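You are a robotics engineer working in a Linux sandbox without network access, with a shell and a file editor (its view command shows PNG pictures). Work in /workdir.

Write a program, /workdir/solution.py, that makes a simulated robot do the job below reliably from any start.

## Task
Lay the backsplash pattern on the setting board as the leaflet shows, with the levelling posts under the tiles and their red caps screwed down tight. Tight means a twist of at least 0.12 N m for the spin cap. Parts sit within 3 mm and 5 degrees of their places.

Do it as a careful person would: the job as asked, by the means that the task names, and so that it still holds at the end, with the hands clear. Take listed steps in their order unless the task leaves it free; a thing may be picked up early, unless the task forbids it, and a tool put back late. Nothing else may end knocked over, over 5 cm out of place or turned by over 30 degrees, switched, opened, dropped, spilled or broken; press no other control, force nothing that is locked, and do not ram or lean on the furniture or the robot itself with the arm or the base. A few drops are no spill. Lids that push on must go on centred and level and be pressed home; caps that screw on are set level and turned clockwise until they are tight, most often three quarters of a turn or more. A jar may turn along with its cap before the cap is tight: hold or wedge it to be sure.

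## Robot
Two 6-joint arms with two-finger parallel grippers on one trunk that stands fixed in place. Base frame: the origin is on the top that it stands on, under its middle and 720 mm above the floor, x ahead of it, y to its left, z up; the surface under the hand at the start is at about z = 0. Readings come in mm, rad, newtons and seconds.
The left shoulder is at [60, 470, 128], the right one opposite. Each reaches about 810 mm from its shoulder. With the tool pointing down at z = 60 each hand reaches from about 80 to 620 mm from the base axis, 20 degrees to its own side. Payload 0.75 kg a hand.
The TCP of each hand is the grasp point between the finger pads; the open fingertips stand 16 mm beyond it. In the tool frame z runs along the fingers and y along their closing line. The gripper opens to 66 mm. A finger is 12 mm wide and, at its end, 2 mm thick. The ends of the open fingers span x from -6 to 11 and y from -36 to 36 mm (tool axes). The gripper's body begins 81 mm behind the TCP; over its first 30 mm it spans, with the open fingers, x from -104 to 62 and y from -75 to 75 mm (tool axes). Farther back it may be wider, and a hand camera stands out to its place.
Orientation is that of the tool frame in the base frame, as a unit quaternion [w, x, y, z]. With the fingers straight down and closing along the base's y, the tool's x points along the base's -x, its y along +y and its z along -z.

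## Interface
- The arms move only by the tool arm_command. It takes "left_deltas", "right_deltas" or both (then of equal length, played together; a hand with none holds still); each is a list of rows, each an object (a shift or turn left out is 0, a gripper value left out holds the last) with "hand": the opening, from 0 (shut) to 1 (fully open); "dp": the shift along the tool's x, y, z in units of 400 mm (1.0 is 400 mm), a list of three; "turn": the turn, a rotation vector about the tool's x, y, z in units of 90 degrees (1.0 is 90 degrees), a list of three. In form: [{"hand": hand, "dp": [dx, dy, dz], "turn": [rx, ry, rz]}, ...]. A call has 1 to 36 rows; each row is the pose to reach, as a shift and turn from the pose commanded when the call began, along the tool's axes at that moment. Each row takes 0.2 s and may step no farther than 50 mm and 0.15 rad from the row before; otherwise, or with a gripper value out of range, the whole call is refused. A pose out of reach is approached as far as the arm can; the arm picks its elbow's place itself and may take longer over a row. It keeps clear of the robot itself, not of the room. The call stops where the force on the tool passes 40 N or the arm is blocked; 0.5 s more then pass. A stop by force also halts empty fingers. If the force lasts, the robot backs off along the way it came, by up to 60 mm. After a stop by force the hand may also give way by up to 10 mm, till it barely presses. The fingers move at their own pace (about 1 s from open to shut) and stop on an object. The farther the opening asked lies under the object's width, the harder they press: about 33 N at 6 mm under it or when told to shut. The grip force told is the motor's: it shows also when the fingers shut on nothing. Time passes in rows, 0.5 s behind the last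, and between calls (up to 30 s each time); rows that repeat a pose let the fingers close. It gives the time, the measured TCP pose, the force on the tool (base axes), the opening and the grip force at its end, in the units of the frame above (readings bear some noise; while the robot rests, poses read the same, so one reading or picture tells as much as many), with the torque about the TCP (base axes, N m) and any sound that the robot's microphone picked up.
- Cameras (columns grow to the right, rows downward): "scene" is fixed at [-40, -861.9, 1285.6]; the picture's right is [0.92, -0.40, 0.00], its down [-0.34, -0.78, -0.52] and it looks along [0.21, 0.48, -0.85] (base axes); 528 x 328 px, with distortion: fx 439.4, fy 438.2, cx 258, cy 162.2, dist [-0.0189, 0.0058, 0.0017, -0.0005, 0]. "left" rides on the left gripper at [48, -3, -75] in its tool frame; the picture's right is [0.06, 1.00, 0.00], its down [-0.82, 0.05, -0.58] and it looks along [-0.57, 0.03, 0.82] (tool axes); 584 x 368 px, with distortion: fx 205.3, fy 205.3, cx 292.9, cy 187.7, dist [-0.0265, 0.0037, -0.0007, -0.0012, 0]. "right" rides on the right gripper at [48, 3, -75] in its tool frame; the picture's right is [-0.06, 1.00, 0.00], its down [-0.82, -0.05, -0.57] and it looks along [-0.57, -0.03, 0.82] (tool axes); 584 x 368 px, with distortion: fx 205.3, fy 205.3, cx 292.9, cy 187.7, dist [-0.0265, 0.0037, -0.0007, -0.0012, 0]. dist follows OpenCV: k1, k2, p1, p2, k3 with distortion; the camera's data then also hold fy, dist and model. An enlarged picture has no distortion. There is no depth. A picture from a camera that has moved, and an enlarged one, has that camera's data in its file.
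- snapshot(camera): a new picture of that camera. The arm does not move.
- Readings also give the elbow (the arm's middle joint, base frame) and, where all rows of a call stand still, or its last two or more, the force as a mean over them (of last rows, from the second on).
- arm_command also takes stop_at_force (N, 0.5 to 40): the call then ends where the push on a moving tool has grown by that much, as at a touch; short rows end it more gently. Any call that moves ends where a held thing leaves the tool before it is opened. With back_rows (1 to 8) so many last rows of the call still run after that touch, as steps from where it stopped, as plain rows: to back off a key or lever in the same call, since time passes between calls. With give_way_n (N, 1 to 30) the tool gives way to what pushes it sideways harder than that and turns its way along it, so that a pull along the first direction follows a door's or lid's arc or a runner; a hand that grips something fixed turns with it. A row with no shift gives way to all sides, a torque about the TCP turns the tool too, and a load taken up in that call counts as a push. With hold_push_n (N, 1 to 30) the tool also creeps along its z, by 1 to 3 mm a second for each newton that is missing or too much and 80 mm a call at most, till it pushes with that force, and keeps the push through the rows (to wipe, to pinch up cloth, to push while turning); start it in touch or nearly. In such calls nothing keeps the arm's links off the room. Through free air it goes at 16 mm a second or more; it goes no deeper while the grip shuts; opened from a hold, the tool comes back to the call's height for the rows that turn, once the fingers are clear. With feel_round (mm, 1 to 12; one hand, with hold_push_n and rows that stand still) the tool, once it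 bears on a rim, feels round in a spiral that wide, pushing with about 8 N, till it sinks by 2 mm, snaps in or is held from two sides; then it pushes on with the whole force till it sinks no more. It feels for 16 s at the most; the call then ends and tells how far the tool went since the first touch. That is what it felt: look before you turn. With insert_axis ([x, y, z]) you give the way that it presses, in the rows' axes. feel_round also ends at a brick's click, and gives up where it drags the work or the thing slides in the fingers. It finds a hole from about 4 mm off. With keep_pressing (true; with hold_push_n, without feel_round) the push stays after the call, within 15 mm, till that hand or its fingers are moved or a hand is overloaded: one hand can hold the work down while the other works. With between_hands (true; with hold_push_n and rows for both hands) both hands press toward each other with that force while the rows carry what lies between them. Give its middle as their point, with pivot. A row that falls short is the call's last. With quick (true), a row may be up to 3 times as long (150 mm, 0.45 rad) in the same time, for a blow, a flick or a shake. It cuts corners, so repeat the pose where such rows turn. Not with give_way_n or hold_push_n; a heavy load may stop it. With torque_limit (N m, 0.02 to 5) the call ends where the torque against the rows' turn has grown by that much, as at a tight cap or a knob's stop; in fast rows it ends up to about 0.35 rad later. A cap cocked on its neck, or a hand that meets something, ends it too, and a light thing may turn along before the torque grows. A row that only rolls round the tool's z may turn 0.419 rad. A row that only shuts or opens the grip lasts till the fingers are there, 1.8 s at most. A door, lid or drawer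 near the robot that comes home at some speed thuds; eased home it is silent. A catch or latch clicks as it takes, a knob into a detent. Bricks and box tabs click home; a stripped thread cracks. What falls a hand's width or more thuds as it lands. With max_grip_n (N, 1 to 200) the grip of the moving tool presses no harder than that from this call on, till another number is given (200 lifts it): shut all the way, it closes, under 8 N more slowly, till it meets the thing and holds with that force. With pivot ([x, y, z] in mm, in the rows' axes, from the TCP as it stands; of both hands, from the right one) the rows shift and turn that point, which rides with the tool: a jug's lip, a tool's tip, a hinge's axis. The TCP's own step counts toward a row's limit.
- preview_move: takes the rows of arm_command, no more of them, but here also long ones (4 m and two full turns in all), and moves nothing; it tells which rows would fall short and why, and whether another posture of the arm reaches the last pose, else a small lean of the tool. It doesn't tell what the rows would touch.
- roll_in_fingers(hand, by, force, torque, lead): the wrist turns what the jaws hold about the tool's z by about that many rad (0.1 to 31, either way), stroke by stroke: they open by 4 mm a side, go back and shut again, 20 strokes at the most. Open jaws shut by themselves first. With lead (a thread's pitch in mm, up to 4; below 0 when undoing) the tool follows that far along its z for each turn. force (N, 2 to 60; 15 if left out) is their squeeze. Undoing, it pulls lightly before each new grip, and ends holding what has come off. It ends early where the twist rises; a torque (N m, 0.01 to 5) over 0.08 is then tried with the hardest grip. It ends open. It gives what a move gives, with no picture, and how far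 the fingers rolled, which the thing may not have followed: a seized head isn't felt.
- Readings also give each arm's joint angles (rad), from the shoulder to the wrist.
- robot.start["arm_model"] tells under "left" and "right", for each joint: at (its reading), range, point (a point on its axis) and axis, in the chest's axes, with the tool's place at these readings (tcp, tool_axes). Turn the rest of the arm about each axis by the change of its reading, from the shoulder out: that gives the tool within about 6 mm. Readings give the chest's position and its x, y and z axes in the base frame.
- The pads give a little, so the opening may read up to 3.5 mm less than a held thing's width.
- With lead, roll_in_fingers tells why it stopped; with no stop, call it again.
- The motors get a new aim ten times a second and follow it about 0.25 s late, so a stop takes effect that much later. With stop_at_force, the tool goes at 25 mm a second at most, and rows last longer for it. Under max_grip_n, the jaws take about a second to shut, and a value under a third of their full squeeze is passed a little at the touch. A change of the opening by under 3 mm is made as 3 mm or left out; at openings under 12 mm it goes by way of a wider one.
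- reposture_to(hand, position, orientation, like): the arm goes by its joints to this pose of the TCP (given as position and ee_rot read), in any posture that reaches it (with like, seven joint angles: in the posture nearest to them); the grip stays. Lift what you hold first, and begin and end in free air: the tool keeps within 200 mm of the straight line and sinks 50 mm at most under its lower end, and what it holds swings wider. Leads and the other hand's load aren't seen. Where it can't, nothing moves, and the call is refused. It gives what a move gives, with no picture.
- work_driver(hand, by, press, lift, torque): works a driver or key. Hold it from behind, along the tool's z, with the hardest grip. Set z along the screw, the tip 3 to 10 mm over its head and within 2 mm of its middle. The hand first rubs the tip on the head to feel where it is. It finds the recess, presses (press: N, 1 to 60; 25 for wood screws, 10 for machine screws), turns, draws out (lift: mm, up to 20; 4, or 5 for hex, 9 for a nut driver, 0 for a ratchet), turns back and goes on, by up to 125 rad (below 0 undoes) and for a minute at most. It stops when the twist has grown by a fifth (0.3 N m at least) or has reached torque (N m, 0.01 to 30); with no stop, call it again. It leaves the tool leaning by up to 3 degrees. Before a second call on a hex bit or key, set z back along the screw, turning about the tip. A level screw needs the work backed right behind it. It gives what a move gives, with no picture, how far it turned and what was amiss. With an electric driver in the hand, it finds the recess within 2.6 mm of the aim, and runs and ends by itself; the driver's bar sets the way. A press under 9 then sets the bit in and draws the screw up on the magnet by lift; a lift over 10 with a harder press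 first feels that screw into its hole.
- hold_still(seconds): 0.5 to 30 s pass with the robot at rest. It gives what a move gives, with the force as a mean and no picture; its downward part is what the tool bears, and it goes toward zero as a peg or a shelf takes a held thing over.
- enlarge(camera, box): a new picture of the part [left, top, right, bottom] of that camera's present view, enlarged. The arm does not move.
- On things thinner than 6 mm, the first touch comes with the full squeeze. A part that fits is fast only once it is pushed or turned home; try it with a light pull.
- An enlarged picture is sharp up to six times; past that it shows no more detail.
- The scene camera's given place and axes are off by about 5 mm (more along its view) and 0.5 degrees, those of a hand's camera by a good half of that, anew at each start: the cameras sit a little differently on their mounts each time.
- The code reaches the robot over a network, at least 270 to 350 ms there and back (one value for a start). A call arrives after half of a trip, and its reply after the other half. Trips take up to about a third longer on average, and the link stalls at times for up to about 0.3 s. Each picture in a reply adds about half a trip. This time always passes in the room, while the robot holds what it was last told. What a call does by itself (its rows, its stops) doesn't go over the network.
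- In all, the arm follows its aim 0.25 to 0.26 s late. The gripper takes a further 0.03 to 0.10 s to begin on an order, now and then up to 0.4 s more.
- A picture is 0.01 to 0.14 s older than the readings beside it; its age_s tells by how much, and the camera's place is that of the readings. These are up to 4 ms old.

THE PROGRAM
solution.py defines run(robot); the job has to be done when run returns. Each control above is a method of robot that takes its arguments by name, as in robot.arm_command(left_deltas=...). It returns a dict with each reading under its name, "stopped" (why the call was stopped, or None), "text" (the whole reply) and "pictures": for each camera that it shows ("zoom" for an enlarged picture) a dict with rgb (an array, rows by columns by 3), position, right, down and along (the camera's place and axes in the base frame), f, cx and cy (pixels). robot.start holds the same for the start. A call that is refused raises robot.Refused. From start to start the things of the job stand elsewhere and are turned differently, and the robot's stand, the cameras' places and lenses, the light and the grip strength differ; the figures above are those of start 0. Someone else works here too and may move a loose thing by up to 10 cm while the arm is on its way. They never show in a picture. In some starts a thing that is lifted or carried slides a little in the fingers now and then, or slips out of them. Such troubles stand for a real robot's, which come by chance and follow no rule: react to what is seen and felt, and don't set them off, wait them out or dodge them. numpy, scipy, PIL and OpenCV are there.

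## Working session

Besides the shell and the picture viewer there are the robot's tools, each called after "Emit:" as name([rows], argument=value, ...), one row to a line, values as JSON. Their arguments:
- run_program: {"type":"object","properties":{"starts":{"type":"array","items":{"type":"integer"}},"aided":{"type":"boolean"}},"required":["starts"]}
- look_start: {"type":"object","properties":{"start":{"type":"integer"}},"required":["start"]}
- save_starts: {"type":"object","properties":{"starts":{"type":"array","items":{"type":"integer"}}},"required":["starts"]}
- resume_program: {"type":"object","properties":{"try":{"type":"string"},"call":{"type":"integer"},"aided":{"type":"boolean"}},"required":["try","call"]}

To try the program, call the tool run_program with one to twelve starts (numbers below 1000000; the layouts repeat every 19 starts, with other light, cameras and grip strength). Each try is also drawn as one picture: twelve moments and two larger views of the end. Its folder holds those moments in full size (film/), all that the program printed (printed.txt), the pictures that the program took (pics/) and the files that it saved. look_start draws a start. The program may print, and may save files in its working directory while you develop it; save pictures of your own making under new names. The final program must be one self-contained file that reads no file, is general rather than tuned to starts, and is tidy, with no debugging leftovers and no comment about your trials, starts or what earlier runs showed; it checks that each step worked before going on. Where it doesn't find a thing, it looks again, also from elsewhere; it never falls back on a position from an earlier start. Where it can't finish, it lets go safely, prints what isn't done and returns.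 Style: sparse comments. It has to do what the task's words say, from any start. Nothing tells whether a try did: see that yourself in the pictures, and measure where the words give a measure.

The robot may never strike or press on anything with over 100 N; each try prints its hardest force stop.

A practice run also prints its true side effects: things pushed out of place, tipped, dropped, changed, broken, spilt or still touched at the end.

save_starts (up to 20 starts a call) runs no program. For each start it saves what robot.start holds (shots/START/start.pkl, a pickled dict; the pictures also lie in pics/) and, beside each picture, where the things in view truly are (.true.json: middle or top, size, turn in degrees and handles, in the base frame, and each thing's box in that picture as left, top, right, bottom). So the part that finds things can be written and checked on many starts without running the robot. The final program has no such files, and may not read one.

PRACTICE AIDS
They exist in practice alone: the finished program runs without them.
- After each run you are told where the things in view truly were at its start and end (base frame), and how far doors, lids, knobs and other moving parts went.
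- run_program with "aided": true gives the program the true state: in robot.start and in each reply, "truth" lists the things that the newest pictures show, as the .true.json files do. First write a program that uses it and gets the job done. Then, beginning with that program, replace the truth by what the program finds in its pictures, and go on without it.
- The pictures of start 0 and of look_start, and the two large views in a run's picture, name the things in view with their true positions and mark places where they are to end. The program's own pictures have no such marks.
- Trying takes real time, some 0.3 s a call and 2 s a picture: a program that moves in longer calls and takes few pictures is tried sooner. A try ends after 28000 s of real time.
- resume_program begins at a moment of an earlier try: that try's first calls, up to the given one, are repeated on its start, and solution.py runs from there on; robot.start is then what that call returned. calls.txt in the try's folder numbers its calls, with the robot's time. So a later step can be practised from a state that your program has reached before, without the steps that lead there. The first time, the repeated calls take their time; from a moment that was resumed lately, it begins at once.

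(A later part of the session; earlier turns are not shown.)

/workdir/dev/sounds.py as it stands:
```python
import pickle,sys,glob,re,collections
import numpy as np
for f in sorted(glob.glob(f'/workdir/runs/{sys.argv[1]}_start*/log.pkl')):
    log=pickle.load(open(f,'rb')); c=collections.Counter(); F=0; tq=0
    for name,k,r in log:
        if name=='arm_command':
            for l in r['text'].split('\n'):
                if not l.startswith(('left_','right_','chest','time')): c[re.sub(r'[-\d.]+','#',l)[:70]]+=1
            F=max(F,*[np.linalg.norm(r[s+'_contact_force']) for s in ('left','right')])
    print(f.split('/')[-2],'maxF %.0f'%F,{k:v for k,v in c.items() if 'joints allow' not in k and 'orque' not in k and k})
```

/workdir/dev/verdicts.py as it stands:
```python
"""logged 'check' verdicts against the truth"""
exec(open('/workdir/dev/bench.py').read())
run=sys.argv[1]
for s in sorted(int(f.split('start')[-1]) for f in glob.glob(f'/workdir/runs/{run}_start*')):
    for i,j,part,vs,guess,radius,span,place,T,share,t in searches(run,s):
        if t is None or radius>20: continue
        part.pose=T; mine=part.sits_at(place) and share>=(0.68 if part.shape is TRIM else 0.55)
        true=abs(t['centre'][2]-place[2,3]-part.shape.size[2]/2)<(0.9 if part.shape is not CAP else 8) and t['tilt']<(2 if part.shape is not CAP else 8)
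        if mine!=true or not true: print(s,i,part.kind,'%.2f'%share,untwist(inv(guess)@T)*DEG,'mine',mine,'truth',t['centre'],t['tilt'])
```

Emit:
run_program(starts=[57,58,60,61,62,64,66,71,75,59,69,73], aided=true)

```text
start 57: the program ran to its end; ended at 1945 s after 898 calls; force stops 0; side effects: none; picture: runs/021_start57/film.png
truly, at the start (base frame, mm): white long tile middle [208.0, 90.0, 6.0], turned 3.0 degrees; green long tile middle [416.0, -585.0, 6.0], turned -46.0 degrees; orange square tile middle [372.0, 100.0, 6.0], turned 24.0 degrees; blue square tile middle [492.0, -167.0, 6.0], turned -179.0 degrees; white long tile middle [129.0, -240.0, 6.0], turned 169.0 degrees; green long tile middle [312.0, 246.0, 6.0], turned 124.0 degrees; green long tile middle [440.0, 339.0, 6.0], turned -163.0 degrees; orange square tile middle [530.0, 214.0, 6.0], turned 108.0 degrees; white long tile middle [347.0, -452.0, 6.0], turned -27.0 degrees; blue pencil trim middle [458.0, 190.0, 10.0], turned -89.0 degrees; blue pencil trim middle [586.0, -374.0, 10.0], turned -21.0 degrees; levelling post middle [155.0, -63.0, 18.0], turned 93.0 degrees; levelling post middle [480.0, -23.0, 18.0], turned -26.0 degrees; levelling post middle [445.0, -370.0, 18.0], turned -120.0 degrees; spin cap middle [409.0, -304.0, 15.0], turned 54.0 degrees; spin cap middle [485.0, -290.0, 15.0], turned -26.0 degrees
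truly, at the end (base frame, mm): white long tile middle [275.0, -20.0, 28.0], turned -90.0 degrees; green long tile middle [382.0, -20.0, 28.0], turned 90.0 degrees; orange square tile middle [382.0, -100.0, 28.0], turned -1.0 degrees; blue square tile middle [329.0, 6.0, 28.0], turned 91.0 degrees; white long tile middle [329.0, -74.0, 28.0], turned -90.0 degrees; green long tile middle [328.0, -179.0, 28.0], turned 90.0 degrees; green long tile middle [275.0, -126.0, 28.0], turned 90.0 degrees; orange square tile middle [276.0, -207.0, 28.0], turned -90.0 degrees; white long tile middle [382.0, -179.0, 28.0], turned 90.0 degrees; blue pencil trim middle [420.0, -166.0, 32.0], turned -90.0 degrees; blue pencil trim middle [420.0, -33.0, 32.0], turned 90.0 degrees; levelling post middle [302.0, -47.0, 37.0], turned 89.0 degrees; spin cap middle [302.0, -206.0, 49.0], turned 64.0 degrees; spin cap middle [302.0, -47.0, 49.0], turned 3.0 degrees; spin cap middle [355.0, -153.0, 49.0], turned -123.0 degrees
real 2662

start 58: the program ran to its end; ended at 1908 s after 878 calls; force stops 0; side effects: none; picture: runs/021_start58/film.png
truly, at the start (base frame, mm): white long tile middle [156.0, -15.0, 6.0], turned -162.0 degrees; green long tile middle [128.0, -134.0, 6.0], turned 22.0 degrees; orange square tile middle [407.0, 214.0, 6.0], turned 117.0 degrees; blue square tile middle [548.0, -297.0, 6.0], turned 46.0 degrees; white long tile middle [198.0, -285.0, 6.0], turned 4.0 degrees; green long tile middle [137.0, 233.0, 6.0], turned -46.0 degrees; green long tile middle [376.0, 334.0, 6.0], turned -104.0 degrees; orange square tile middle [459.0, 347.0, 6.0], turned 120.0 degrees; white long tile middle [327.0, -239.0, 6.0], turned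 -105.0 degrees; blue pencil trim middle [427.0, 503.0, 10.0], turned -139.0 degrees; blue pencil trim middle [412.0, -360.0, 10.0], turned 1.0 degrees; levelling post middle [569.0, 315.0, 18.0], turned 116.0 degrees; levelling post middle [518.0, -222.0, 18.0], turned 115.0 degrees; levelling post middle [525.0, 63.0, 18.0], turned -127.0 degrees; spin cap middle [414.0, -250.0, 15.0], turned 123.0 degrees; spin cap middle [399.0, -426.0, 15.0], turned 177.0 degrees
truly, at the end (base frame, mm): white long tile middle [275.0, 79.0, 28.0], turned 90.0 degrees; green long tile middle [328.0, -80.0, 28.0], turned 90.0 degrees; orange square tile middle [382.0, 0.0, 28.0], turned 89.0 degrees; blue square tile middle [329.0, 106.0, 28.0], turned -179.0 degrees; white long tile middle [329.0, 27.0, 28.0], turned 90.0 degrees; green long tile middle [382.0, 79.0, 28.0], turned -90.0 degrees; green long tile middle [275.0, -26.0, 28.0], turned 90.0 degrees; orange square tile middle [275.0, -107.0, 28.0], turned 0.0 degrees; white long tile middle [382.0, -79.0, 28.0], turned -90.0 degrees; blue pencil trim middle [420.0, 66.0, 32.0], turned 90.0 degrees; blue pencil trim middle [420.0, -66.0, 32.0], turned 90.0 degrees; levelling post middle [302.0, 53.0, 37.0], turned -92.0 degrees; levelling post middle [302.0, -106.0, 37.0], turned 89.0 degrees; levelling post middle [355.0, -52.0, 37.0], turned 90.0 degrees; spin cap middle [355.0, -52.0, 49.0], turned 162.0 degrees; spin cap middle [302.0, -106.0, 49.0], turned -121.0 degrees
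real 2615

start 60: the program ran to its end; ended at 1873 s after 893 calls; force stops 0; side effects: none; picture: runs/021_start60/film.png
truly, at the start (base frame, mm): white long tile middle [294.0, 159.0, 6.0], turned -165.0 degrees; green long tile middle [175.0, -100.0, 6.0], turned -113.0 degrees; orange square tile middle [430.0, 401.0, 6.0], turned 87.0 degrees; blue square tile middle [411.0, -228.0, 6.0], turned -10.0 degrees; white long tile middle [279.0, -308.0, 6.0], turned 107.0 degrees; green long tile middle [134.0, 28.0, 6.0], turned 62.0 degrees; green long tile middle [222.0, 301.0, 6.0], turned -122.0 degrees; orange square tile middle [328.0, 455.0, 6.0], turned -28.0 degrees; white long tile middle [406.0, -549.0, 6.0], turned -37.0 degrees; blue pencil trim middle [472.0, 141.0, 10.0], turned -156.0 degrees; blue pencil trim middle [594.0, -336.0, 10.0], turned -179.0 degrees; levelling post middle [465.0, 203.0, 18.0], turned -91.0 degrees; levelling post middle [438.0, 258.0, 18.0], turned 36.0 degrees; levelling post middle [285.0, -405.0, 18.0], turned 22.0 degrees; spin cap middle [375.0, -328.0, 15.0], turned -118.0 degrees; spin cap middle [484.0, -382.0, 15.0], turned 6.0 degrees
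truly, at the end (base frame, mm): white long tile middle [275.0, 30.0, 28.0], turned 90.0 degrees; green long tile middle [328.0, -130.0, 28.0], turned -90.0 degrees; orange square tile middle [275.0, -156.0, 28.0], turned 90.0 degrees; blue square tile middle [329.0, 56.0, 28.0], turned 0.0 degrees; white long tile middle [329.0, -24.0, 28.0], turned 90.0 degrees; green long tile middle [382.0, 30.0, 28.0], turned 90.0 degrees; green long tile middle [275.0, -76.0, 28.0], turned -90.0 degrees; orange square tile middle [382.0, -50.0, 28.0], turned -91.0 degrees; white long tile middle [382.0, -130.0, 28.0], turned 90.0 degrees; blue pencil trim middle [420.0, 16.0, 32.0], turned 90.0 degrees; blue pencil trim middle [420.0, -116.0, 32.0], turned -90.0 degrees; levelling post middle [355.0, -102.0, 37.0], turned -90.0 degrees; levelling post middle [302.0, 3.0, 37.0], turned 88.0 degrees; spin cap middle [302.0, 3.0, 49.0], turned -84.0 degrees; spin cap middle [302.0, -156.0, 49.0], turned 14.0 degrees; spin cap middle [355.0, -102.0, 49.0], turned -115.0 degrees
real 2586

start 61: the program ran to its end; ended at 1933 s after 852 calls; force stops 0; side effects: none; picture: runs/021_start61/film.png
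truly, at the start (base frame, mm): white long tile middle [613.0, 211.0, 6.0], turned 114.0 degrees; green long tile middle [525.0, -511.0, 6.0], turned -28.0 degrees; orange square tile middle [202.0, 135.0, 6.0], turned 157.0 degrees; blue square tile middle [403.0, -478.0, 6.0], turned -129.0 degrees; white long tile middle [219.0, -291.0, 6.0], turned 125.0 degrees; green long tile middle [248.0, 286.0, 6.0], turned 131.0 degrees; green long tile middle [494.0, 339.0, 6.0], turned -151.0 degrees; orange square tile middle [351.0, 240.0, 6.0], turned -159.0 degrees; white long tile middle [254.0, -599.0, 6.0], turned -90.0 degrees; blue pencil trim middle [478.0, 154.0, 10.0], turned -178.0 degrees; blue pencil trim middle [473.0, -281.0, 10.0], turned -20.0 degrees; levelling post middle [519.0, -117.0, 18.0], turned 95.0 degrees; levelling post middle [535.0, 52.0, 18.0], turned -8.0 degrees; levelling post middle [520.0, -365.0, 18.0], turned 60.0 degrees; spin cap middle [322.0, -393.0, 15.0], turned -98.0 degrees; spin cap middle [488.0, -208.0, 15.0], turned 74.0 degrees
truly, at the end (base frame, mm): white long tile middle [275.0, -21.0, 28.0], turned 90.0 degrees; green long tile middle [382.0, -20.0, 28.0], turned 90.0 degrees; orange square tile middle [382.0, -99.0, 28.0], turned 180.0 degrees; blue square tile middle [329.0, 6.0, 28.0], turned 1.0 degrees; white long tile middle [381.0, -179.0, 28.0], turned 90.0 degrees; green long tile middle [276.0, -126.0, 28.0], turned 90.0 degrees; green long tile middle [329.0, -179.0, 28.0], turned 90.0 degrees; orange square tile middle [275.0, -206.0, 28.0], turned 90.0 degrees; white long tile middle [329.0, -73.0, 28.0], turned -90.0 degrees; blue pencil trim middle [420.0, -166.0, 32.0], turned 90.0 degrees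; blue pencil trim middle [420.0, -33.0, 32.0], turned -90.0 degrees; levelling post middle [355.0, -153.0, 37.0], turned -91.0 degrees; spin cap middle [302.0, -206.0, 49.0], turned -82.0 degrees; spin cap middle [302.0, -47.0, 49.0], turned 112.0 degrees; spin cap middle [355.0, -153.0, 49.0], turned -124.0 degrees
real 2655

start 62: the program ran to its end; ended at 1877 s after 842 calls; force stops 0; side effects: none; picture: runs/021_start62/film.png
truly, at the start (base frame, mm): white long tile middle [286.0, 236.0, 6.0], turned -130.0 degrees; green long tile middle [149.0, -252.0, 6.0], turned -136.0 degrees; orange square tile middle [351.0, 93.0, 6.0], turned -139.0 degrees; blue square tile middle [523.0, -108.0, 6.0], turned -109.0 degrees; white long tile middle [315.0, -311.0, 6.0], turned -171.0 degrees; green long tile middle [273.0, 393.0, 6.0], turned 44.0 degrees; green long tile middle [167.0, 87.0, 6.0], turned 2.0 degrees; orange square tile middle [499.0, 195.0, 6.0], turned 93.0 degrees; white long tile middle [237.0, -449.0, 6.0], turned -11.0 degrees; blue pencil trim middle [607.0, 257.0, 10.0], turned -29.0 degrees; blue pencil trim middle [372.0, -588.0, 10.0], turned 92.0 degrees; levelling post middle [503.0, 92.0, 18.0], turned -52.0 degrees; levelling post middle [444.0, 100.0, 18.0], turned 38.0 degrees; levelling post middle [581.0, -361.0, 18.0], turned 35.0 degrees; spin cap middle [410.0, -318.0, 15.0], turned 46.0 degrees; spin cap middle [511.0, -223.0, 15.0], turned 102.0 degrees
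truly, at the end (base frame, mm): white long tile middle [276.0, -20.0, 28.0], turned -90.0 degrees; green long tile middle [382.0, -21.0, 28.0], turned -90.0 degrees; orange square tile middle [382.0, -100.0, 28.0], turned 180.0 degrees; blue square tile middle [329.0, 6.0, 28.0], turned -179.0 degrees; white long tile middle [381.0, -180.0, 28.0], turned -90.0 degrees; green long tile middle [275.0, -126.0, 28.0], turned -90.0 degrees; green long tile middle [328.0, -179.0, 28.0], turned 90.0 degrees; orange square tile middle [275.0, -207.0, 28.0], turned -90.0 degrees; white long tile middle [329.0, -74.0, 28.0], turned -90.0 degrees; blue pencil trim middle [420.0, -166.0, 32.0], turned -90.0 degrees; blue pencil trim middle [420.0, -33.0, 32.0], turned -90.0 degrees; levelling post middle [302.0, -47.0, 37.0], turned -91.0 degrees; levelling post middle [355.0, -153.0, 37.0], turned -91.0 degrees; levelling post middle [302.0, -206.0, 37.0], turned -91.0 degrees; spin cap middle [302.0, -47.0, 49.0], turned 83.0 degrees; spin cap middle [302.0, -206.0, 49.0], turned 98.0 degrees
real 2550

start 64: the program ran to its end; ended at 1908 s after 915 calls; force stops 0; side effects: none; picture: runs/021_start64/film.png
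truly, at the start (base frame, mm): white long tile middle [428.0, 9.0, 6.0], turned -84.0 degrees; green long tile middle [251.0, -259.0, 6.0], turned -6.0 degrees; orange square tile middle [332.0, 249.0, 6.0], turned 61.0 degrees; blue square tile middle [99.0, -197.0, 6.0], turned -62.0 degrees; white long tile middle [247.0, -359.0, 6.0], turned 13.0 degrees; green long tile middle [193.0, 242.0, 6.0], turned -27.0 degrees; green long tile middle [216.0, 396.0, 6.0], turned -41.0 degrees; orange square tile middle [445.0, 242.0, 6.0], turned 105.0 degrees; white long tile middle [265.0, -525.0, 6.0], turned -95.0 degrees; blue pencil trim middle [380.0, 147.0, 10.0], turned 12.0 degrees; blue pencil trim middle [362.0, -358.0, 10.0], turned -74.0 degrees; levelling post middle [419.0, -226.0, 18.0], turned -135.0 degrees; levelling post middle [487.0, 71.0, 18.0], turned -173.0 degrees; levelling post middle [477.0, -196.0, 18.0], turned -58.0 degrees; spin cap middle [532.0, -301.0, 15.0], turned 88.0 degrees; spin cap middle [472.0, -352.0, 15.0], turned -86.0 degrees
truly, at the end (base frame, mm): white long tile middle [226.0, 29.0, 28.0], turned 90.0 degrees; green long tile middle [278.0, -129.0, 28.0], turned 90.0 degrees; orange square tile middle [332.0, -50.0, 28.0], turned -1.0 degrees; blue square tile middle [279.0, 56.0, 28.0], turned -91.0 degrees; white long tile middle [332.0, -129.0, 28.0], turned 90.0 degrees; green long tile middle [332.0, 30.0, 28.0], turned -90.0 degrees; green long tile middle [225.0, -76.0, 28.0], turned 90.0 degrees; orange square tile middle [225.0, -155.0, 28.0], turned 0.0 degrees; white long tile middle [278.0, -24.0, 28.0], turned 90.0 degrees; blue pencil trim middle [370.0, 16.0, 32.0], turned -90.0 degrees; blue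 pencil trim middle [370.0, -116.0, 32.0], turned 90.0 degrees; levelling post middle [305.0, -103.0, 37.0], turned 89.0 degrees; spin cap middle [252.0, -156.0, 49.0], turned 59.0 degrees; spin cap middle [252.0, 3.0, 49.0], turned -54.0 degrees; spin cap middle [305.0, -103.0, 49.0], turned 169.0 degrees
real 2665

start 66: the program ran to its end; ended at 1752 s after 849 calls; force stops 0; side effects: none; picture: runs/021_start66/film.png
truly, at the start (base frame, mm): white long tile middle [221.0, 603.0, 6.0], turned -17.0 degrees; green long tile middle [209.0, -301.0, 6.0], turned -161.0 degrees; orange square tile middle [521.0, 473.0, 6.0], turned -177.0 degrees; blue square tile middle [141.0, -34.0, 6.0], turned -119.0 degrees; white long tile middle [278.0, -187.0, 6.0], turned -23.0 degrees; green long tile middle [326.0, 302.0, 6.0], turned 25.0 degrees; green long tile middle [323.0, 426.0, 6.0], turned -22.0 degrees; orange square tile middle [453.0, 353.0, 6.0], turned 67.0 degrees; white long tile middle [562.0, -355.0, 6.0], turned 76.0 degrees; blue pencil trim middle [379.0, 537.0, 10.0], turned -10.0 degrees; blue pencil trim middle [418.0, -379.0, 10.0], turned -139.0 degrees; levelling post middle [483.0, -115.0, 18.0], turned 80.0 degrees; levelling post middle [374.0, -128.0, 18.0], turned -89.0 degrees; levelling post middle [536.0, 64.0, 18.0], turned 4.0 degrees; spin cap middle [524.0, -19.0, 15.0], turned 166.0 degrees; spin cap middle [496.0, -246.0, 15.0], turned 80.0 degrees
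truly, at the end (base frame, mm): white long tile middle [382.0, 20.0, 28.0], turned 90.0 degrees; green long tile middle [275.0, 74.0, 28.0], turned -90.0 degrees; orange square tile middle [382.0, 99.0, 28.0], turned 90.0 degrees; blue square tile middle [329.0, 206.0, 28.0], turned -89.0 degrees; white long tile middle [275.0, 179.0, 28.0], turned 90.0 degrees; green long tile middle [328.0, 21.0, 28.0], turned -90.0 degrees; green long tile middle [382.0, 180.0, 28.0], turned -90.0 degrees; orange square tile middle [275.0, -6.0, 28.0], turned 90.0 degrees; white long tile middle [329.0, 126.0, 28.0], turned -90.0 degrees; blue pencil trim middle [420.0, 166.0, 32.0], turned -90.0 degrees; blue pencil trim middle [420.0, 33.0, 32.0], turned -90.0 degrees; levelling post middle [356.0, 46.0, 37.0], turned 90.0 degrees; levelling post middle [302.0, 153.0, 37.0], turned -91.0 degrees; spin cap middle [356.0, 46.0, 49.0], turned -116.0 degrees; spin cap middle [302.0, -6.0, 49.0], turned 117.0 degrees; spin cap middle [302.0, 153.0, 49.0], turned -45.0 degrees
real 2462

start 71: the program ran to its end; ended at 1867 s after 890 calls; force stops 0; side effects: none; picture: runs/021_start71/film.png
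truly, at the start (base frame, mm): white long tile middle [233.0, 299.0, 6.0], turned -167.0 degrees; green long tile middle [259.0, -226.0, 6.0], turned 132.0 degrees; orange square tile middle [502.0, 57.0, 6.0], turned 154.0 degrees; blue square tile middle [188.0, -72.0, 6.0], turned 143.0 degrees; white long tile middle [382.0, -333.0, 6.0], turned -21.0 degrees; green long tile middle [364.0, 323.0, 6.0], turned -89.0 degrees; green long tile middle [512.0, 283.0, 6.0], turned -36.0 degrees; orange square tile middle [131.0, 71.0, 6.0], turned 75.0 degrees; white long tile middle [217.0, -402.0, 6.0], turned 57.0 degrees; blue pencil trim middle [473.0, 432.0, 10.0], turned -28.0 degrees; blue pencil trim middle [534.0, -260.0, 10.0], turned -97.0 degrees; levelling post middle [393.0, -192.0, 18.0], turned 4.0 degrees; levelling post middle [467.0, -153.0, 18.0], turned -174.0 degrees; levelling post middle [651.0, -302.0, 18.0], turned 76.0 degrees; spin cap middle [498.0, -56.0, 15.0], turned 155.0 degrees; spin cap middle [337.0, -472.0, 15.0], turned 105.0 degrees
truly, at the end (base frame, mm): white long tile middle [328.0, 26.0, 28.0], turned -90.0 degrees; green long tile middle [328.0, -79.0, 28.0], turned 90.0 degrees; orange square tile middle [275.0, -106.0, 28.0], turned 0.0 degrees; blue square tile middle [329.0, 107.0, 28.0], turned 90.0 degrees; white long tile middle [382.0, -79.0, 28.0], turned 90.0 degrees; green long tile middle [382.0, 79.0, 28.0], turned -90.0 degrees; green long tile middle [275.0, -26.0, 28.0], turned -90.0 degrees; orange square tile middle [382.0, -1.0, 28.0], turned 90.0 degrees; white long tile middle [275.0, 80.0, 28.0], turned -90.0 degrees; blue pencil trim middle [420.0, 66.0, 32.0], turned -90.0 degrees; blue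 pencil trim middle [420.0, -66.0, 32.0], turned -90.0 degrees; levelling post middle [302.0, 53.0, 37.0], turned 89.0 degrees; levelling post middle [302.0, -105.0, 37.0], turned -90.0 degrees; spin cap middle [355.0, -53.0, 49.0], turned 148.0 degrees; spin cap middle [302.0, -105.0, 49.0], turned 171.0 degrees; spin cap middle [302.0, 53.0, 49.0], turned -28.0 degrees
real 2583

start 75: the program ran to its end; ended at 1807 s after 867 calls; force stops 0; side effects: none; picture: runs/021_start75/film.png
truly, at the start (base frame, mm): white long tile middle [210.0, 190.0, 6.0], turned -175.0 degrees; green long tile middle [158.0, -163.0, 6.0], turned 133.0 degrees; orange square tile middle [508.0, 401.0, 6.0], turned 39.0 degrees; blue square tile middle [639.0, -274.0, 6.0], turned -115.0 degrees; white long tile middle [144.0, -301.0, 6.0], turned 8.0 degrees; green long tile middle [230.0, 281.0, 6.0], turned 26.0 degrees; green long tile middle [229.0, 434.0, 6.0], turned -56.0 degrees; orange square tile middle [374.0, 303.0, 6.0], turned 153.0 degrees; white long tile middle [385.0, -509.0, 6.0], turned 66.0 degrees; blue pencil trim middle [590.0, 302.0, 10.0], turned -156.0 degrees; blue pencil trim middle [267.0, -347.0, 10.0], turned -117.0 degrees; levelling post middle [329.0, -183.0, 18.0], turned 151.0 degrees; levelling post middle [186.0, 20.0, 18.0], turned 120.0 degrees; levelling post middle [471.0, 8.0, 18.0], turned 112.0 degrees; spin cap middle [436.0, -236.0, 15.0], turned 90.0 degrees; spin cap middle [363.0, -367.0, 15.0], turned -139.0 degrees
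truly, at the end (base frame, mm): white long tile middle [329.0, 26.0, 28.0], turned -90.0 degrees; green long tile middle [328.0, -79.0, 28.0], turned 90.0 degrees; orange square tile middle [275.0, -106.0, 28.0], turned -89.0 degrees; blue square tile middle [328.0, 106.0, 28.0], turned -90.0 degrees; white long tile middle [275.0, 79.0, 28.0], turned -90.0 degrees; green long tile middle [382.0, 80.0, 28.0], turned -90.0 degrees; green long tile middle [275.0, -26.0, 28.0], turned -90.0 degrees; orange square tile middle [382.0, -1.0, 28.0], turned 90.0 degrees; white long tile middle [382.0, -80.0, 28.0], turned 90.0 degrees; blue pencil trim middle [420.0, 66.0, 32.0], turned -90.0 degrees; blue pencil trim middle [420.0, -67.0, 32.0], turned -90.0 degrees; levelling post middle [302.0, -106.0, 37.0], turned -92.0 degrees; levelling post middle [303.0, 52.0, 37.0], turned 90.0 degrees; spin cap middle [355.0, -53.0, 49.0], turned 105.0 degrees; spin cap middle [302.0, -106.0, 49.0], turned -102.0 degrees; spin cap middle [303.0, 52.0, 49.0], turned -132.0 degrees
real 2483

start 59: the program ran to its end; ended at 1949 s after 906 calls; force stops 0; side effects: none; picture: runs/021_start59/film.png
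truly, at the start (base frame, mm): white long tile middle [103.0, 330.0, 6.0], turned 18.0 degrees; green long tile middle [187.0, -350.0, 6.0], turned 159.0 degrees; orange square tile middle [246.0, 139.0, 6.0], turned -101.0 degrees; blue square tile middle [188.0, -175.0, 6.0], turned 20.0 degrees; white long tile middle [523.0, -425.0, 6.0], turned -113.0 degrees; green long tile middle [166.0, 1.0, 6.0], turned -143.0 degrees; green long tile middle [272.0, 375.0, 6.0], turned -107.0 degrees; orange square tile middle [430.0, 326.0, 6.0], turned -80.0 degrees; white long tile middle [282.0, -497.0, 6.0], turned 14.0 degrees; blue pencil trim middle [506.0, 153.0, 10.0], turned -88.0 degrees; blue pencil trim middle [316.0, -379.0, 10.0], turned -74.0 degrees; levelling post middle [440.0, 244.0, 18.0], turned 113.0 degrees; levelling post middle [486.0, -90.0, 18.0], turned 43.0 degrees; levelling post middle [562.0, 228.0, 18.0], turned -103.0 degrees; spin cap middle [270.0, -605.0, 15.0], turned -137.0 degrees; spin cap middle [119.0, -208.0, 15.0], turned -90.0 degrees
truly, at the end (base frame, mm): white long tile middle [275.0, -21.0, 28.0], turned -90.0 degrees; green long tile middle [328.0, -179.0, 28.0], turned -90.0 degrees; orange square tile middle [382.0, -100.0, 28.0], turned -91.0 degrees; blue square tile middle [329.0, 6.0, 28.0], turned 91.0 degrees; white long tile middle [329.0, -73.0, 28.0], turned -90.0 degrees; green long tile middle [382.0, -20.0, 28.0], turned -90.0 degrees; green long tile middle [275.0, -126.0, 28.0], turned -90.0 degrees; orange square tile middle [275.0, -207.0, 28.0], turned 90.0 degrees; white long tile middle [382.0, -179.0, 28.0], turned 90.0 degrees; blue pencil trim middle [420.0, -166.0, 32.0], turned -90.0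 degrees; blue pencil trim middle [420.0, -33.0, 32.0], turned -90.0 degrees; levelling post middle [302.0, -206.0, 37.0], turned 90.0 degrees; levelling post middle [302.0, -47.0, 37.0], turned 88.0 degrees; levelling post middle [355.0, -152.0, 37.0], turned -90.0 degrees; spin cap middle [302.0, -47.0, 49.0], turned -58.0 degrees; spin cap middle [302.0, -206.0, 49.0], turned -122.0 degrees
real 2670

start 69: the program ran to its end; ended at 1895 s after 878 calls; force stops 0; side effects: none; picture: runs/021_start69/film.png
truly, at the start (base frame, mm): white long tile middle [340.0, 310.0, 6.0], turned -110.0 degrees; green long tile middle [509.0, -327.0, 6.0], turned -86.0 degrees; orange square tile middle [145.0, 147.0, 6.0], turned -3.0 degrees; blue square tile middle [247.0, -299.0, 6.0], turned 52.0 degrees; white long tile middle [158.0, -339.0, 6.0], turned 107.0 degrees; green long tile middle [178.0, 298.0, 6.0], turned -5.0 degrees; green long tile middle [248.0, 427.0, 6.0], turned -105.0 degrees; orange square tile middle [422.0, 556.0, 6.0], turned 55.0 degrees; white long tile middle [356.0, -392.0, 6.0], turned 76.0 degrees; blue pencil trim middle [463.0, 347.0, 10.0], turned 7.0 degrees; blue pencil trim middle [496.0, -168.0, 10.0], turned 65.0 degrees; levelling post middle [468.0, 408.0, 18.0], turned -121.0 degrees; levelling post middle [528.0, 99.0, 18.0], turned 61.0 degrees; levelling post middle [323.0, -88.0, 18.0], turned -76.0 degrees; spin cap middle [410.0, -146.0, 15.0], turned -29.0 degrees; spin cap middle [487.0, 10.0, 15.0], turned -22.0 degrees
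truly, at the end (base frame, mm): white long tile middle [382.0, 21.0, 28.0], turned 90.0 degrees; green long tile middle [329.0, 20.0, 28.0], turned 91.0 degrees; orange square tile middle [382.0, 99.0, 28.0], turned 0.0 degrees; blue square tile middle [329.0, 206.0, 28.0], turned 91.0 degrees; white long tile middle [275.0, 179.0, 28.0], turned -90.0 degrees; green long tile middle [382.0, 179.0, 28.0], turned -90.0 degrees; green long tile middle [275.0, 74.0, 28.0], turned -90.0 degrees; orange square tile middle [275.0, -6.0, 28.0], turned 0.0 degrees; white long tile middle [329.0, 126.0, 28.0], turned -90.0 degrees; blue pencil trim middle [420.0, 166.0, 32.0], turned -89.0 degrees; blue pencil trim middle [420.0, 33.0, 32.0], turned 90.0 degrees; levelling post middle [302.0, 153.0, 37.0], turned 88.0 degrees; levelling post middle [355.0, 47.0, 37.0], turned 88.0 degrees; levelling post middle [302.0, -5.0, 37.0], turned -90.0 degrees; spin cap middle [302.0, -5.0, 49.0], turned -9.0 degrees; spin cap middle [355.0, 47.0, 49.0], turned -55.0 degrees
real 2645

start 73: the program ran to its end; ended at 1815 s after 864 calls; force stops 0; side effects: none; picture: runs/021_start73/film.png
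truly, at the start (base frame, mm): white long tile middle [182.0, 191.0, 6.0], turned -33.0 degrees; green long tile middle [156.0, -122.0, 6.0], turned -32.0 degrees; orange square tile middle [353.0, 492.0, 6.0], turned 143.0 degrees; blue square tile middle [535.0, -414.0, 6.0], turned -19.0 degrees; white long tile middle [390.0, -250.0, 6.0], turned -170.0 degrees; green long tile middle [255.0, 326.0, 6.0], turned 40.0 degrees; green long tile middle [180.0, 14.0, 6.0], turned 72.0 degrees; orange square tile middle [616.0, 266.0, 6.0], turned -136.0 degrees; white long tile middle [140.0, -331.0, 6.0], turned -135.0 degrees; blue pencil trim middle [496.0, 190.0, 10.0], turned -161.0 degrees; blue pencil trim middle [530.0, -291.0, 10.0], turned -104.0 degrees; levelling post middle [379.0, 203.0, 18.0], turned 11.0 degrees; levelling post middle [473.0, -99.0, 18.0], turned 73.0 degrees; levelling post middle [499.0, -164.0, 18.0], turned -39.0 degrees; spin cap middle [392.0, -470.0, 15.0], turned 112.0 degrees; spin cap middle [265.0, -394.0, 15.0], turned 164.0 degrees
truly, at the end (base frame, mm): white long tile middle [329.0, 27.0, 28.0], turned 90.0 degrees; green long tile middle [328.0, -79.0, 28.0], turned -90.0 degrees; orange square tile middle [382.0, -1.0, 28.0], turned 90.0 degrees; blue square tile middle [329.0, 107.0, 28.0], turned 90.0 degrees; white long tile middle [382.0, -79.0, 28.0], turned -90.0 degrees; green long tile middle [276.0, -26.0, 28.0], turned -90.0 degrees; green long tile middle [381.0, 80.0, 28.0], turned 90.0 degrees; orange square tile middle [275.0, -107.0, 28.0], turned -90.0 degrees; white long tile middle [275.0, 80.0, 28.0], turned 90.0 degrees; blue pencil trim middle [420.0, 66.0, 32.0], turned 90.0 degrees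; blue pencil trim middle [420.0, -66.0, 32.0], turned -90.0 degrees; levelling post middle [302.0, 53.0, 37.0], turned -91.0 degrees; levelling post middle [302.0, -106.0, 37.0], turned 88.0 degrees; spin cap middle [355.0, -54.0, 49.0], turned 151.0 degrees; spin cap middle [302.0, -106.0, 49.0], turned -160.0 degrees; spin cap middle [302.0, 53.0, 49.0], turned 66.0 degrees
real 2520
```

```bash
cd /workdir; python3 dev/sounds.py 021 | cut -c1-200; python3 dev/verdicts.py 021; grep -c "stroke True" runs/021_start*/out.txt | tr '\n' ' '; echo; grep -h -E "BLOCKED|Trace|go stopped|SLIP|search (55|90)|stock None" runs/021_start*/out.txt | cut -c1-110
```

```text
021_start57 maxF 32 {'stopped in row # (left hand): the held thing left the tool; the comman': 1}
021_start58 maxF 32 {'stopped in row # (left hand): the held thing left the tool; the comman': 1}
021_start59 maxF 29 {}
021_start60 maxF 34 {}
021_start61 maxF 30 {}
021_start62 maxF 32 {}
021_start64 maxF 32 {'stopped in row # (right hand): the held thing left the tool; the comma': 1}
021_start66 maxF 29 {}
021_start69 maxF 33 {}
021_start71 maxF 30 {}
021_start73 maxF 30 {}
021_start75 maxF 32 {}
64 192 post 0.85 [  2.59  -1.97   5.47  -6.52 -14.72  -0.52] mine False truth [252.0, -158.0, 41.0] 18
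64 198 post 0.80 [  2.49  -1.87   5.11  -6.45 -14.9   -0.66] mine False truth [252.0, -158.0, 41.0] 18
runs/021_start57/out.txt:3 runs/021_start58/out.txt:3 runs/021_start59/out.txt:3 runs/021_start60/out.txt:3 runs/021_start61/out.txt:3 runs/021_start62/out.txt:3 runs/021_start64/out.txt:3 runs/021_start66/out.txt:3 runs/021_start69/out.txt:3 runs/021_start71/out.txt:3 runs/021_start73/out.txt:3 runs/021_start75/out.txt:3 
stock None 17 [('po', 159, -62, 1.1), ('po', 450, -369, 0.63), ('po', 484, -21, 0.57), ('tr', 461, 192, 0.78),
  SLIP [441.46 338.26  48.09] [ -1.23   2.38 -39.74] ['stopped in row 6 (left hand): the held thing left the t
  search 55 3 share 0.95 [-0.71  0.26 -1.53 -0.18  0.27  6.91] z -1.5 long tile ['0.677/0.95']
stock None 17 [('po', 520, 52, 0.48), ('po', 568, 304, 0.47), ('po', 503, -236, 0.3), ('tr', 429, 494, 0.8), (
  SLIP [374.89 327.29  86.58] [  0.34  -0.66 -39.56] ['stopped in row 5 (left hand): the held thing left the t
  search 55 3 share 0.94 [ -3.73   1.72  -0.16  -0.13  -0.09 -11.52] z -0.2 long tile ['0.736/0.94']
stock None 17 [('po', 441, 243, 0.88), ('po', 485, -91, 0.81), ('po', 563, 226, 0.66), ('tr', 314, -379, 0.89)
stock None 17 [('po', 469, 196, 1.05), ('po', 442, 251, 0.82), ('po', 281, -409, 0.7), ('tr', 475, 134, 0.83),
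  BLOCKED a pose is out of reach
stock None 17 [('po', 528, 51, 0.5), ('po', 512, -116, 0.43), ('po', 513, -364, 0.28), ('tr', 471, 153, 0.79),
stock None 17 [('po', 443, 103, 0.65), ('po', 581, -356, 0.54), ('po', 502, 95, 0.49), ('tr', 375, -583, 0.77)
stock None 17 [('po', 485, 68, 0.72), ('po', 417, -228, 0.47), ('po', 475, -198, 0.33), ('tr', 359, -360, 0.9)
  SLIP [110.96 -73.96  46.58] [ -0.07   1.56 -37.51] ['stopped in row 5 (right hand): the held thing left the 
  search 55 3 share 0.88 [-1.08  0.77  0.6  -0.04 -0.11  0.93] z 0.6 square tile ['0.541/0.88']
stock None 17 [('po', 369, -131, 1.0), ('po', 478, -118, 0.78), ('po', 530, 58, 0.45), ('tr', 378, 533, 0.71),
stock None 17 [('po', 462, 411, 0.91), ('po', 320, -85, 0.85), ('po', 521, 104, 0.43), ('tr', 458, 350, 0.72),
stock None 17 [('po', 390, -191, 0.7), ('po', 647, -301, 0.51), ('po', 465, -152, 0.45), ('tr', 471, 432, 0.72
stock None 17 [('po', 371, 208, 0.44), ('po', 468, -92, 0.4), ('po', 494, -158, 0.34), ('tr', 488, 196, 0.78),
stock None 17 [('po', 183, 22, 1.06), ('po', 329, -177, 0.91), ('po', 469, 12, 0.33), ('tr', 583, 308, 0.65), 
```

```bash
cd /workdir && dev/final.sh /tmp/final.py | grep -v "unused local"; wc /tmp/final.py; grep -n -E "self\.robot|say|note|checkpoint|_tb|sys\.|DEG|extra\(|job_state" /tmp/final.py; grep -n "#" /tmp/final.py | grep -v -- "-----" | cut -c1-170; cat src/45_board.py src/50_calib.py
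```

```text
unused globals {'run'}
attrs never read set()
attrs never set set()
 1882 11977 93094 /tmp/final.py
132:        self.robot, self.name = robot, name
177:            self.read(self.robot.arm_command(**{self.name + '_deltas': rows}, **options))
178:        except self.robot.Refused as refusal:
297:            return View(self.robot.snapshot(camera=self.name)['pictures'][self.name], self)
298:        return View(self.robot.enlarge(camera=self.name, box=[int(round(b)) for b in box])['pictures']['zoom'], self)
1353:        self.robot, self.arms = robot, [Arm(robot, name) for name in ('right', 'left')]
410:# Sections of a finger in the tool's frame: z, least and greatest x, thickness.
683:# Shift from the board's middle, height, yaw and lean of the right hand; mirrored for the left.
847:# Brightness, red and blue of the parts against the table's.
1045:# Height of the fingertips and the places along the part where it may be taken. At the first, the camera sees both its ends.
1049:# Sideways leans for parts that lie too far off, or too near the arm's foot, to be taken squarely.
1052:# Ways to fit the fingers round a part: their play, shift to one side, rise, the margin that they need and the cost.
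1064:# Rail, bracket, camera and wrist of the gripper.
1291:# The leaflet's steps: kind of part and its place on the board.
1322:# Place, height, yaw and lean of the right hand; mirrored for the left.
1328:# Wrist torques that mean a tight cap, allowing for the wrist's own friction: read once, or twice in a row.
1358:    # -- getting about
1408:    # -- finding things
1491:            if near and shape is TRIM:  # With one edge on a rib, it rolls farther than its outline suggests.
1568:    # -- handling

# ---------------------------------------------------------------- board

BED_HEIGHT = 22.0
BOARD_SIZE = np.array([216.0, 298.0])
ROW_RIBS = (-91, -38, 15, 68, 91)
CROSS_RIBS = ((-132.5, -79.5, 26.5, 132.5), (-132.5, -26.5, 79.5, 132.5), (-132.5, -26.5, 26.5, 132.5), (-132.5, 0, 132.5))
RIB_WIDTH, RIB_HEIGHT = 2.5, 3.5
RECESSES = ((-38, 53), (-38, -106), (15, -53))


def rib_points(step=4.0):
    points, ways = [], []
    for i, x in enumerate(ROW_RIBS):
        joints = np.concatenate(CROSS_RIBS[max(i - 1, 0):i + 1])
        for y in np.arange(-128, 128.1, step):
            if np.abs(joints - y).min() > 5 and not any(x == a and abs(y - b) < 18 for a, b in RECESSES):
                points.append((x, y, RIB_HEIGHT / 2))
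                ways.append((0, 1, 0))
    for i, ribs in enumerate(CROSS_RIBS):
        for y in ribs:
            for x in np.arange(ROW_RIBS[i] + 7, ROW_RIBS[i + 1] - 6, step):
                points.append((x, y, RIB_HEIGHT / 2))
                ways.append((1, 0, 0))
    return np.array(points, float), np.array(ways, float)


RIBS, RIB_WAYS = rib_points()


def seek_board(view, cell=2.5):
    """Rough pose of the board and a score, by matching the ribs' pattern in a top view."""
    xs, ys = np.arange(0, 700, cell), np.arange(-500, 500, cell)
    X = np.dstack(np.meshgrid(xs, ys, [BED_HEIGHT], indexing='ij'))
    uv = view.pixels(X)
    seen = view.inside(uv) & (apply(inv(view.camera), X)[..., 2] > 10)
    top = sample(cv2.GaussianBlur(view.warmth, (0, 0), 0.7), uv)
    top = np.clip(cv2.morphologyEx(top, cv2.MORPH_TOPHAT, np.ones((5, 5), np.uint8)) - 0.08, 0, 0.25) * seen
    top = cv2.GaussianBlur(top.astype(np.float32), (0, 0), 1.3)
    found = []
    for yaw in np.radians(np.arange(-24, 25, 2.0)):
        for scale in (0.94, 1.0, 1.06):
            pattern = np.zeros((141, 141), np.float32)
            cells = np.round(RIBS @ rot(2, yaw).T * scale / cell).astype(int) + 70
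            np.add.at(pattern, (cells[:, 0], cells[:, 1]), 1)
            pattern = cv2.GaussianBlur(pattern, (0, 0), 1) - cv2.GaussianBlur(pattern, (0, 0), 5)
            match = cv2.filter2D(top, -1, pattern, borderType=cv2.BORDER_CONSTANT)
            i, j = np.unravel_index(match.argmax(), match.shape)
            found.append((match[i, j], xs[i], ys[j], yaw))
    score, x, y, yaw = max(found)
    return flat(x, y, BED_HEIGHT, yaw), score


def rib_marks(view, T, reach, clear):
    """Finds the orange ribs within about reach mm of where the board at T would show them."""
    X = apply(T, RIBS)
    uv, along, normal = frame_at(view, X, RIB_WAYS @ T[:3, :3].T)
    foot = np.cross(RIB_WAYS, UP) * RIB_WIDTH
    flanks = np.stack([((view.pixels(apply(T, RIBS + d)) - uv) * normal).sum(1)
                       for d in (foot - UP * RIB_HEIGHT / 2, -foot - UP * RIB_HEIGHT / 2, UP * RIB_HEIGHT / 2)], 1)
    step = np.maximum(np.ptp(flanks, axis=1) / 2, 1.5) / 4
    middle = (flanks.max(1) + flanks.min(1)) / 2
    shown = np.all([sample(clear, uv + normal * (middle + d * step)[:, None], True) > 0 for d in (-5, 0, 5)], axis=0)
    keep = np.nonzero(shown & (apply(inv(view.camera), X)[:, 2] > 20))[0]
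    if len(keep) < 5:
        return None
    uv, along, normal, step, middle = uv[keep], along[keep], normal[keep], step[keep], middle[keep]
    count = int(reach * 2) + 12
    k = np.arange(-count, count + 1)
    line = uv[:, None] + normal[:, None] * (middle[:, None] + k * step[:, None])[..., None]
    profile = np.mean([sample(view.warmth, line + (along * d * step[:, None])[:, None]) for d in (-3, -1.5, 0, 1.5, 3)], axis=0)
    smooth = ndimage.uniform_filter1d(profile, 3, axis=1)
    ground = np.maximum(np.roll(smooth, 9, 1), np.roll(smooth, -9, 1))
    within = view.inside(line)
    ridge = (ndimage.uniform_filter1d(smooth, 7, axis=1) - ground) * np.roll(within, 10, 1) * np.roll(within, -10, 1)
    ridge[:, :11] = ridge[:, -11:] = 0
    rows, best = np.arange(len(keep)), (ridge * (1 - 0.3 * (k / count) ** 2)).argmax(1)
    strength, near = ridge[rows, best], np.arange(-8, 9)
    mass = profile[rows[:, None], np.clip(best[:, None] + near, 0, 2 * count)] - (ground[rows, best] + 0.3 * strength)[:, None]
    mass = np.clip(mass, 0, 0.4 * np.abs(strength)[:, None]) + 1e-9
    places = (uv * normal).sum(1) + (k[best] + mass @ near / mass.sum(1)) * step
    good = strength > max(0.08, 0.3 * np.percentile(strength, 80))
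    return Marks(view, RIBS[keep], normal, places[:, None], good[:, None] * 1.0, 1.8 * step)


def fit_board(view, prior, limits, reaches=(4, 3, 2), blockers=()):
    """Pose of the board in one view, with the count and the share of the rib points that agree with it."""
    clear, T, marks = view.clear(blockers), prior, None
    for reach in reaches:
        marks = rib_marks(view, T, reach, clear)
        if marks is None:
            return prior, 0, 0.0
        T, = adjust([marks], [T], prior, limits, max(0.35, reach / 4), 4)
    agree = (np.abs(marks.misses(T)) < 0.6) & (marks.weights > 0)
    return T, int(agree.sum()), agree.mean()

# ---------------------------------------------------------------- calibration

# Shift from the board's middle, height, yaw and lean of the right hand; mirrored for the left.
CALIBRATION = ((-20, -40, 200, 0, 0), (-110, -70, 150, 0, 0.5), (-50, -70, 105, -0.4, -0.25), (-10, -20, 140, -1.5, 0),
               (0, -60, 110, 0.8, 0), (30, -50, 140, 2.5, 0.25), (-10, -150, 160, 1.4, 0.45), (10, -290, 210, 1.6, 0.55))


def mirrored(arm, x, y, z, yaw=0.0, lean=0.0):
    """A pose given for the right hand, for either hand."""
    s = SIDE[arm.name]
    return pointing_down((x, s * y, z), s * yaw, lean)


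def within_reach(arm, T, bend=0.45):
    """The pose drawn toward the arm's shoulder as far as needed, if that helps."""
    back = (shoulder(arm.name) - T[:3, 3]) * (1, 1, 0)
    for share in np.arange(0, 0.6, 0.01):
        nearer = flat(*(back * share)) @ T
        if arm.joints(nearer, bend) is not None:
            return nearer
    return T


class Sighting:
    """The board's pose in the frame of a view's camera, with a matrix that weighs errors in it."""

    def __init__(self, view):
        self.view = view
        guess, _ = seek_board(view)
        T, count, share = fit_board(view, guess, spread(50, 50, 10, 10), (14, 10, 6, 4, 3, 2))
        self.good = count >= 100 and share > 0.65
        if self.good:
            marks = rib_marks(view, T, 2, view.clear())
            J, weight = marks.slopes(T), marks.matches(T, 0.5)[1]
            doubt = 0.36 * np.linalg.inv(J.T @ (J * weight[:, None])) + np.diag([0.2] * 3 + [1e-3] * 3) ** 2
            self.board, self.whiten = inv(view.camera) @ T, np.linalg.inv(np.linalg.cholesky(doubt))


def calibrate(arm, sightings):
    """Fits the arm's joint offsets and camera mount; returns the board's pose as that arm reckons it."""
    first = sightings[0].view.camera @ sightings[0].board
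    level = flat(first[0, 3], first[1, 3], BED_HEIGHT, yaw_of(first))
    loose = np.r_[spread(50, 6, 0.4, 6), spread(4, 6, 0.4, 0.4), 1e-5, 0.02, 0.02, 0.06, 0.06, 0.06]

    def unpack(x):
        x = x * loose
        arm.mount, arm.offset = arm.told_mount @ twist(x[6:12]), x[12:]
        return level @ twist(x[:6])

    def errors(x):
        board = unpack(x)
        seen = [forward(arm.name, s.view.q + arm.offset) @ arm.mount @ s.board for s in sightings]
        return np.concatenate([s.whiten @ untwist(inv(T) @ board) for s, T in zip(sightings, seen)] + [x])

    return unpack(least_squares(errors, np.zeros(18), loss='soft_l1', f_scale=1.5).x)
```

```bash
cd /workdir && cat dev/final.sh && cat dev/mk.sh && ls src dev && wc -l src/* && cat src/90_run.py
```

```text
#!/bin/bash
# final.sh [out] : the tidy program = src without the debug lines
cd /workdir; out=${1:-solution.py}
cat src/*.py | grep -v -E '^\s*(say\(|self\.robot\.note\(|checkpoint\()' > $out; python3 dev/lint.py $out
#!/bin/bash
# mk.sh probe.py : solution = src + rec + probe
cd /workdir; cat src/*.py dev/rec.py "$@" > solution.py; python3 -c "import ast;ast.parse(open('solution.py').read())"
dev:
ana1.py
ana2.py
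ana3.py
ana4.py
ana5.py
ana6.py
b_hand.py
b_plan.py
b_roll.py
b_search.py
b_survey.py
b_trim.py
base.py
bench.py
calib007.pkl
caps.py
draw.py
e1.py
ed.py
final.sh
hand_truth.py
ik0.py
j1.py
kin0.py
last_full.py
lib.py
lint.py
mk.sh
mont.py
odd.py
p10.py
p11.py
p12.py
p2.py
p3.py
p4.py
p5.py
p6.py
p7.py
p8.py
p9.py
rec.py
recal.py
show_hand.py
show_note.py
sounds.py
src_v1
src_v2
src_v3
src_v4
src_v5
src_v6
src_v7
stiff.py
trace.py
track.py
verdicts.py
vis0.py
worlds

src:
10_geom.py
20_arm.py
30_shapes.py
40_view.py
45_board.py
50_calib.py
55_parts.py
60_survey.py
70_plan.py
75_pattern.py
80_job.py
90_run.py
   75 src/10_geom.py
  228 src/20_arm.py
  114 src/30_shapes.py
  167 src/40_view.py
   95 src/45_board.py
   56 src/50_calib.py
  106 src/55_parts.py
  197 src/60_survey.py
  251 src/70_plan.py
   29 src/75_pattern.py
  575 src/80_job.py
   13 src/90_run.py
 1906 total


def run(robot):
    job = Job(robot)
    try:
        job.get_bearings()
        job.lay_pattern()
    except Exception as trouble:
        say(_tb.format_exc())
        print('Stopped: %s.' % trouble)
        print('Not done: %s.' % ', '.join(label(number) for number in job.undone))
    for arm in job.arms:
        job.withdraw(arm)
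```

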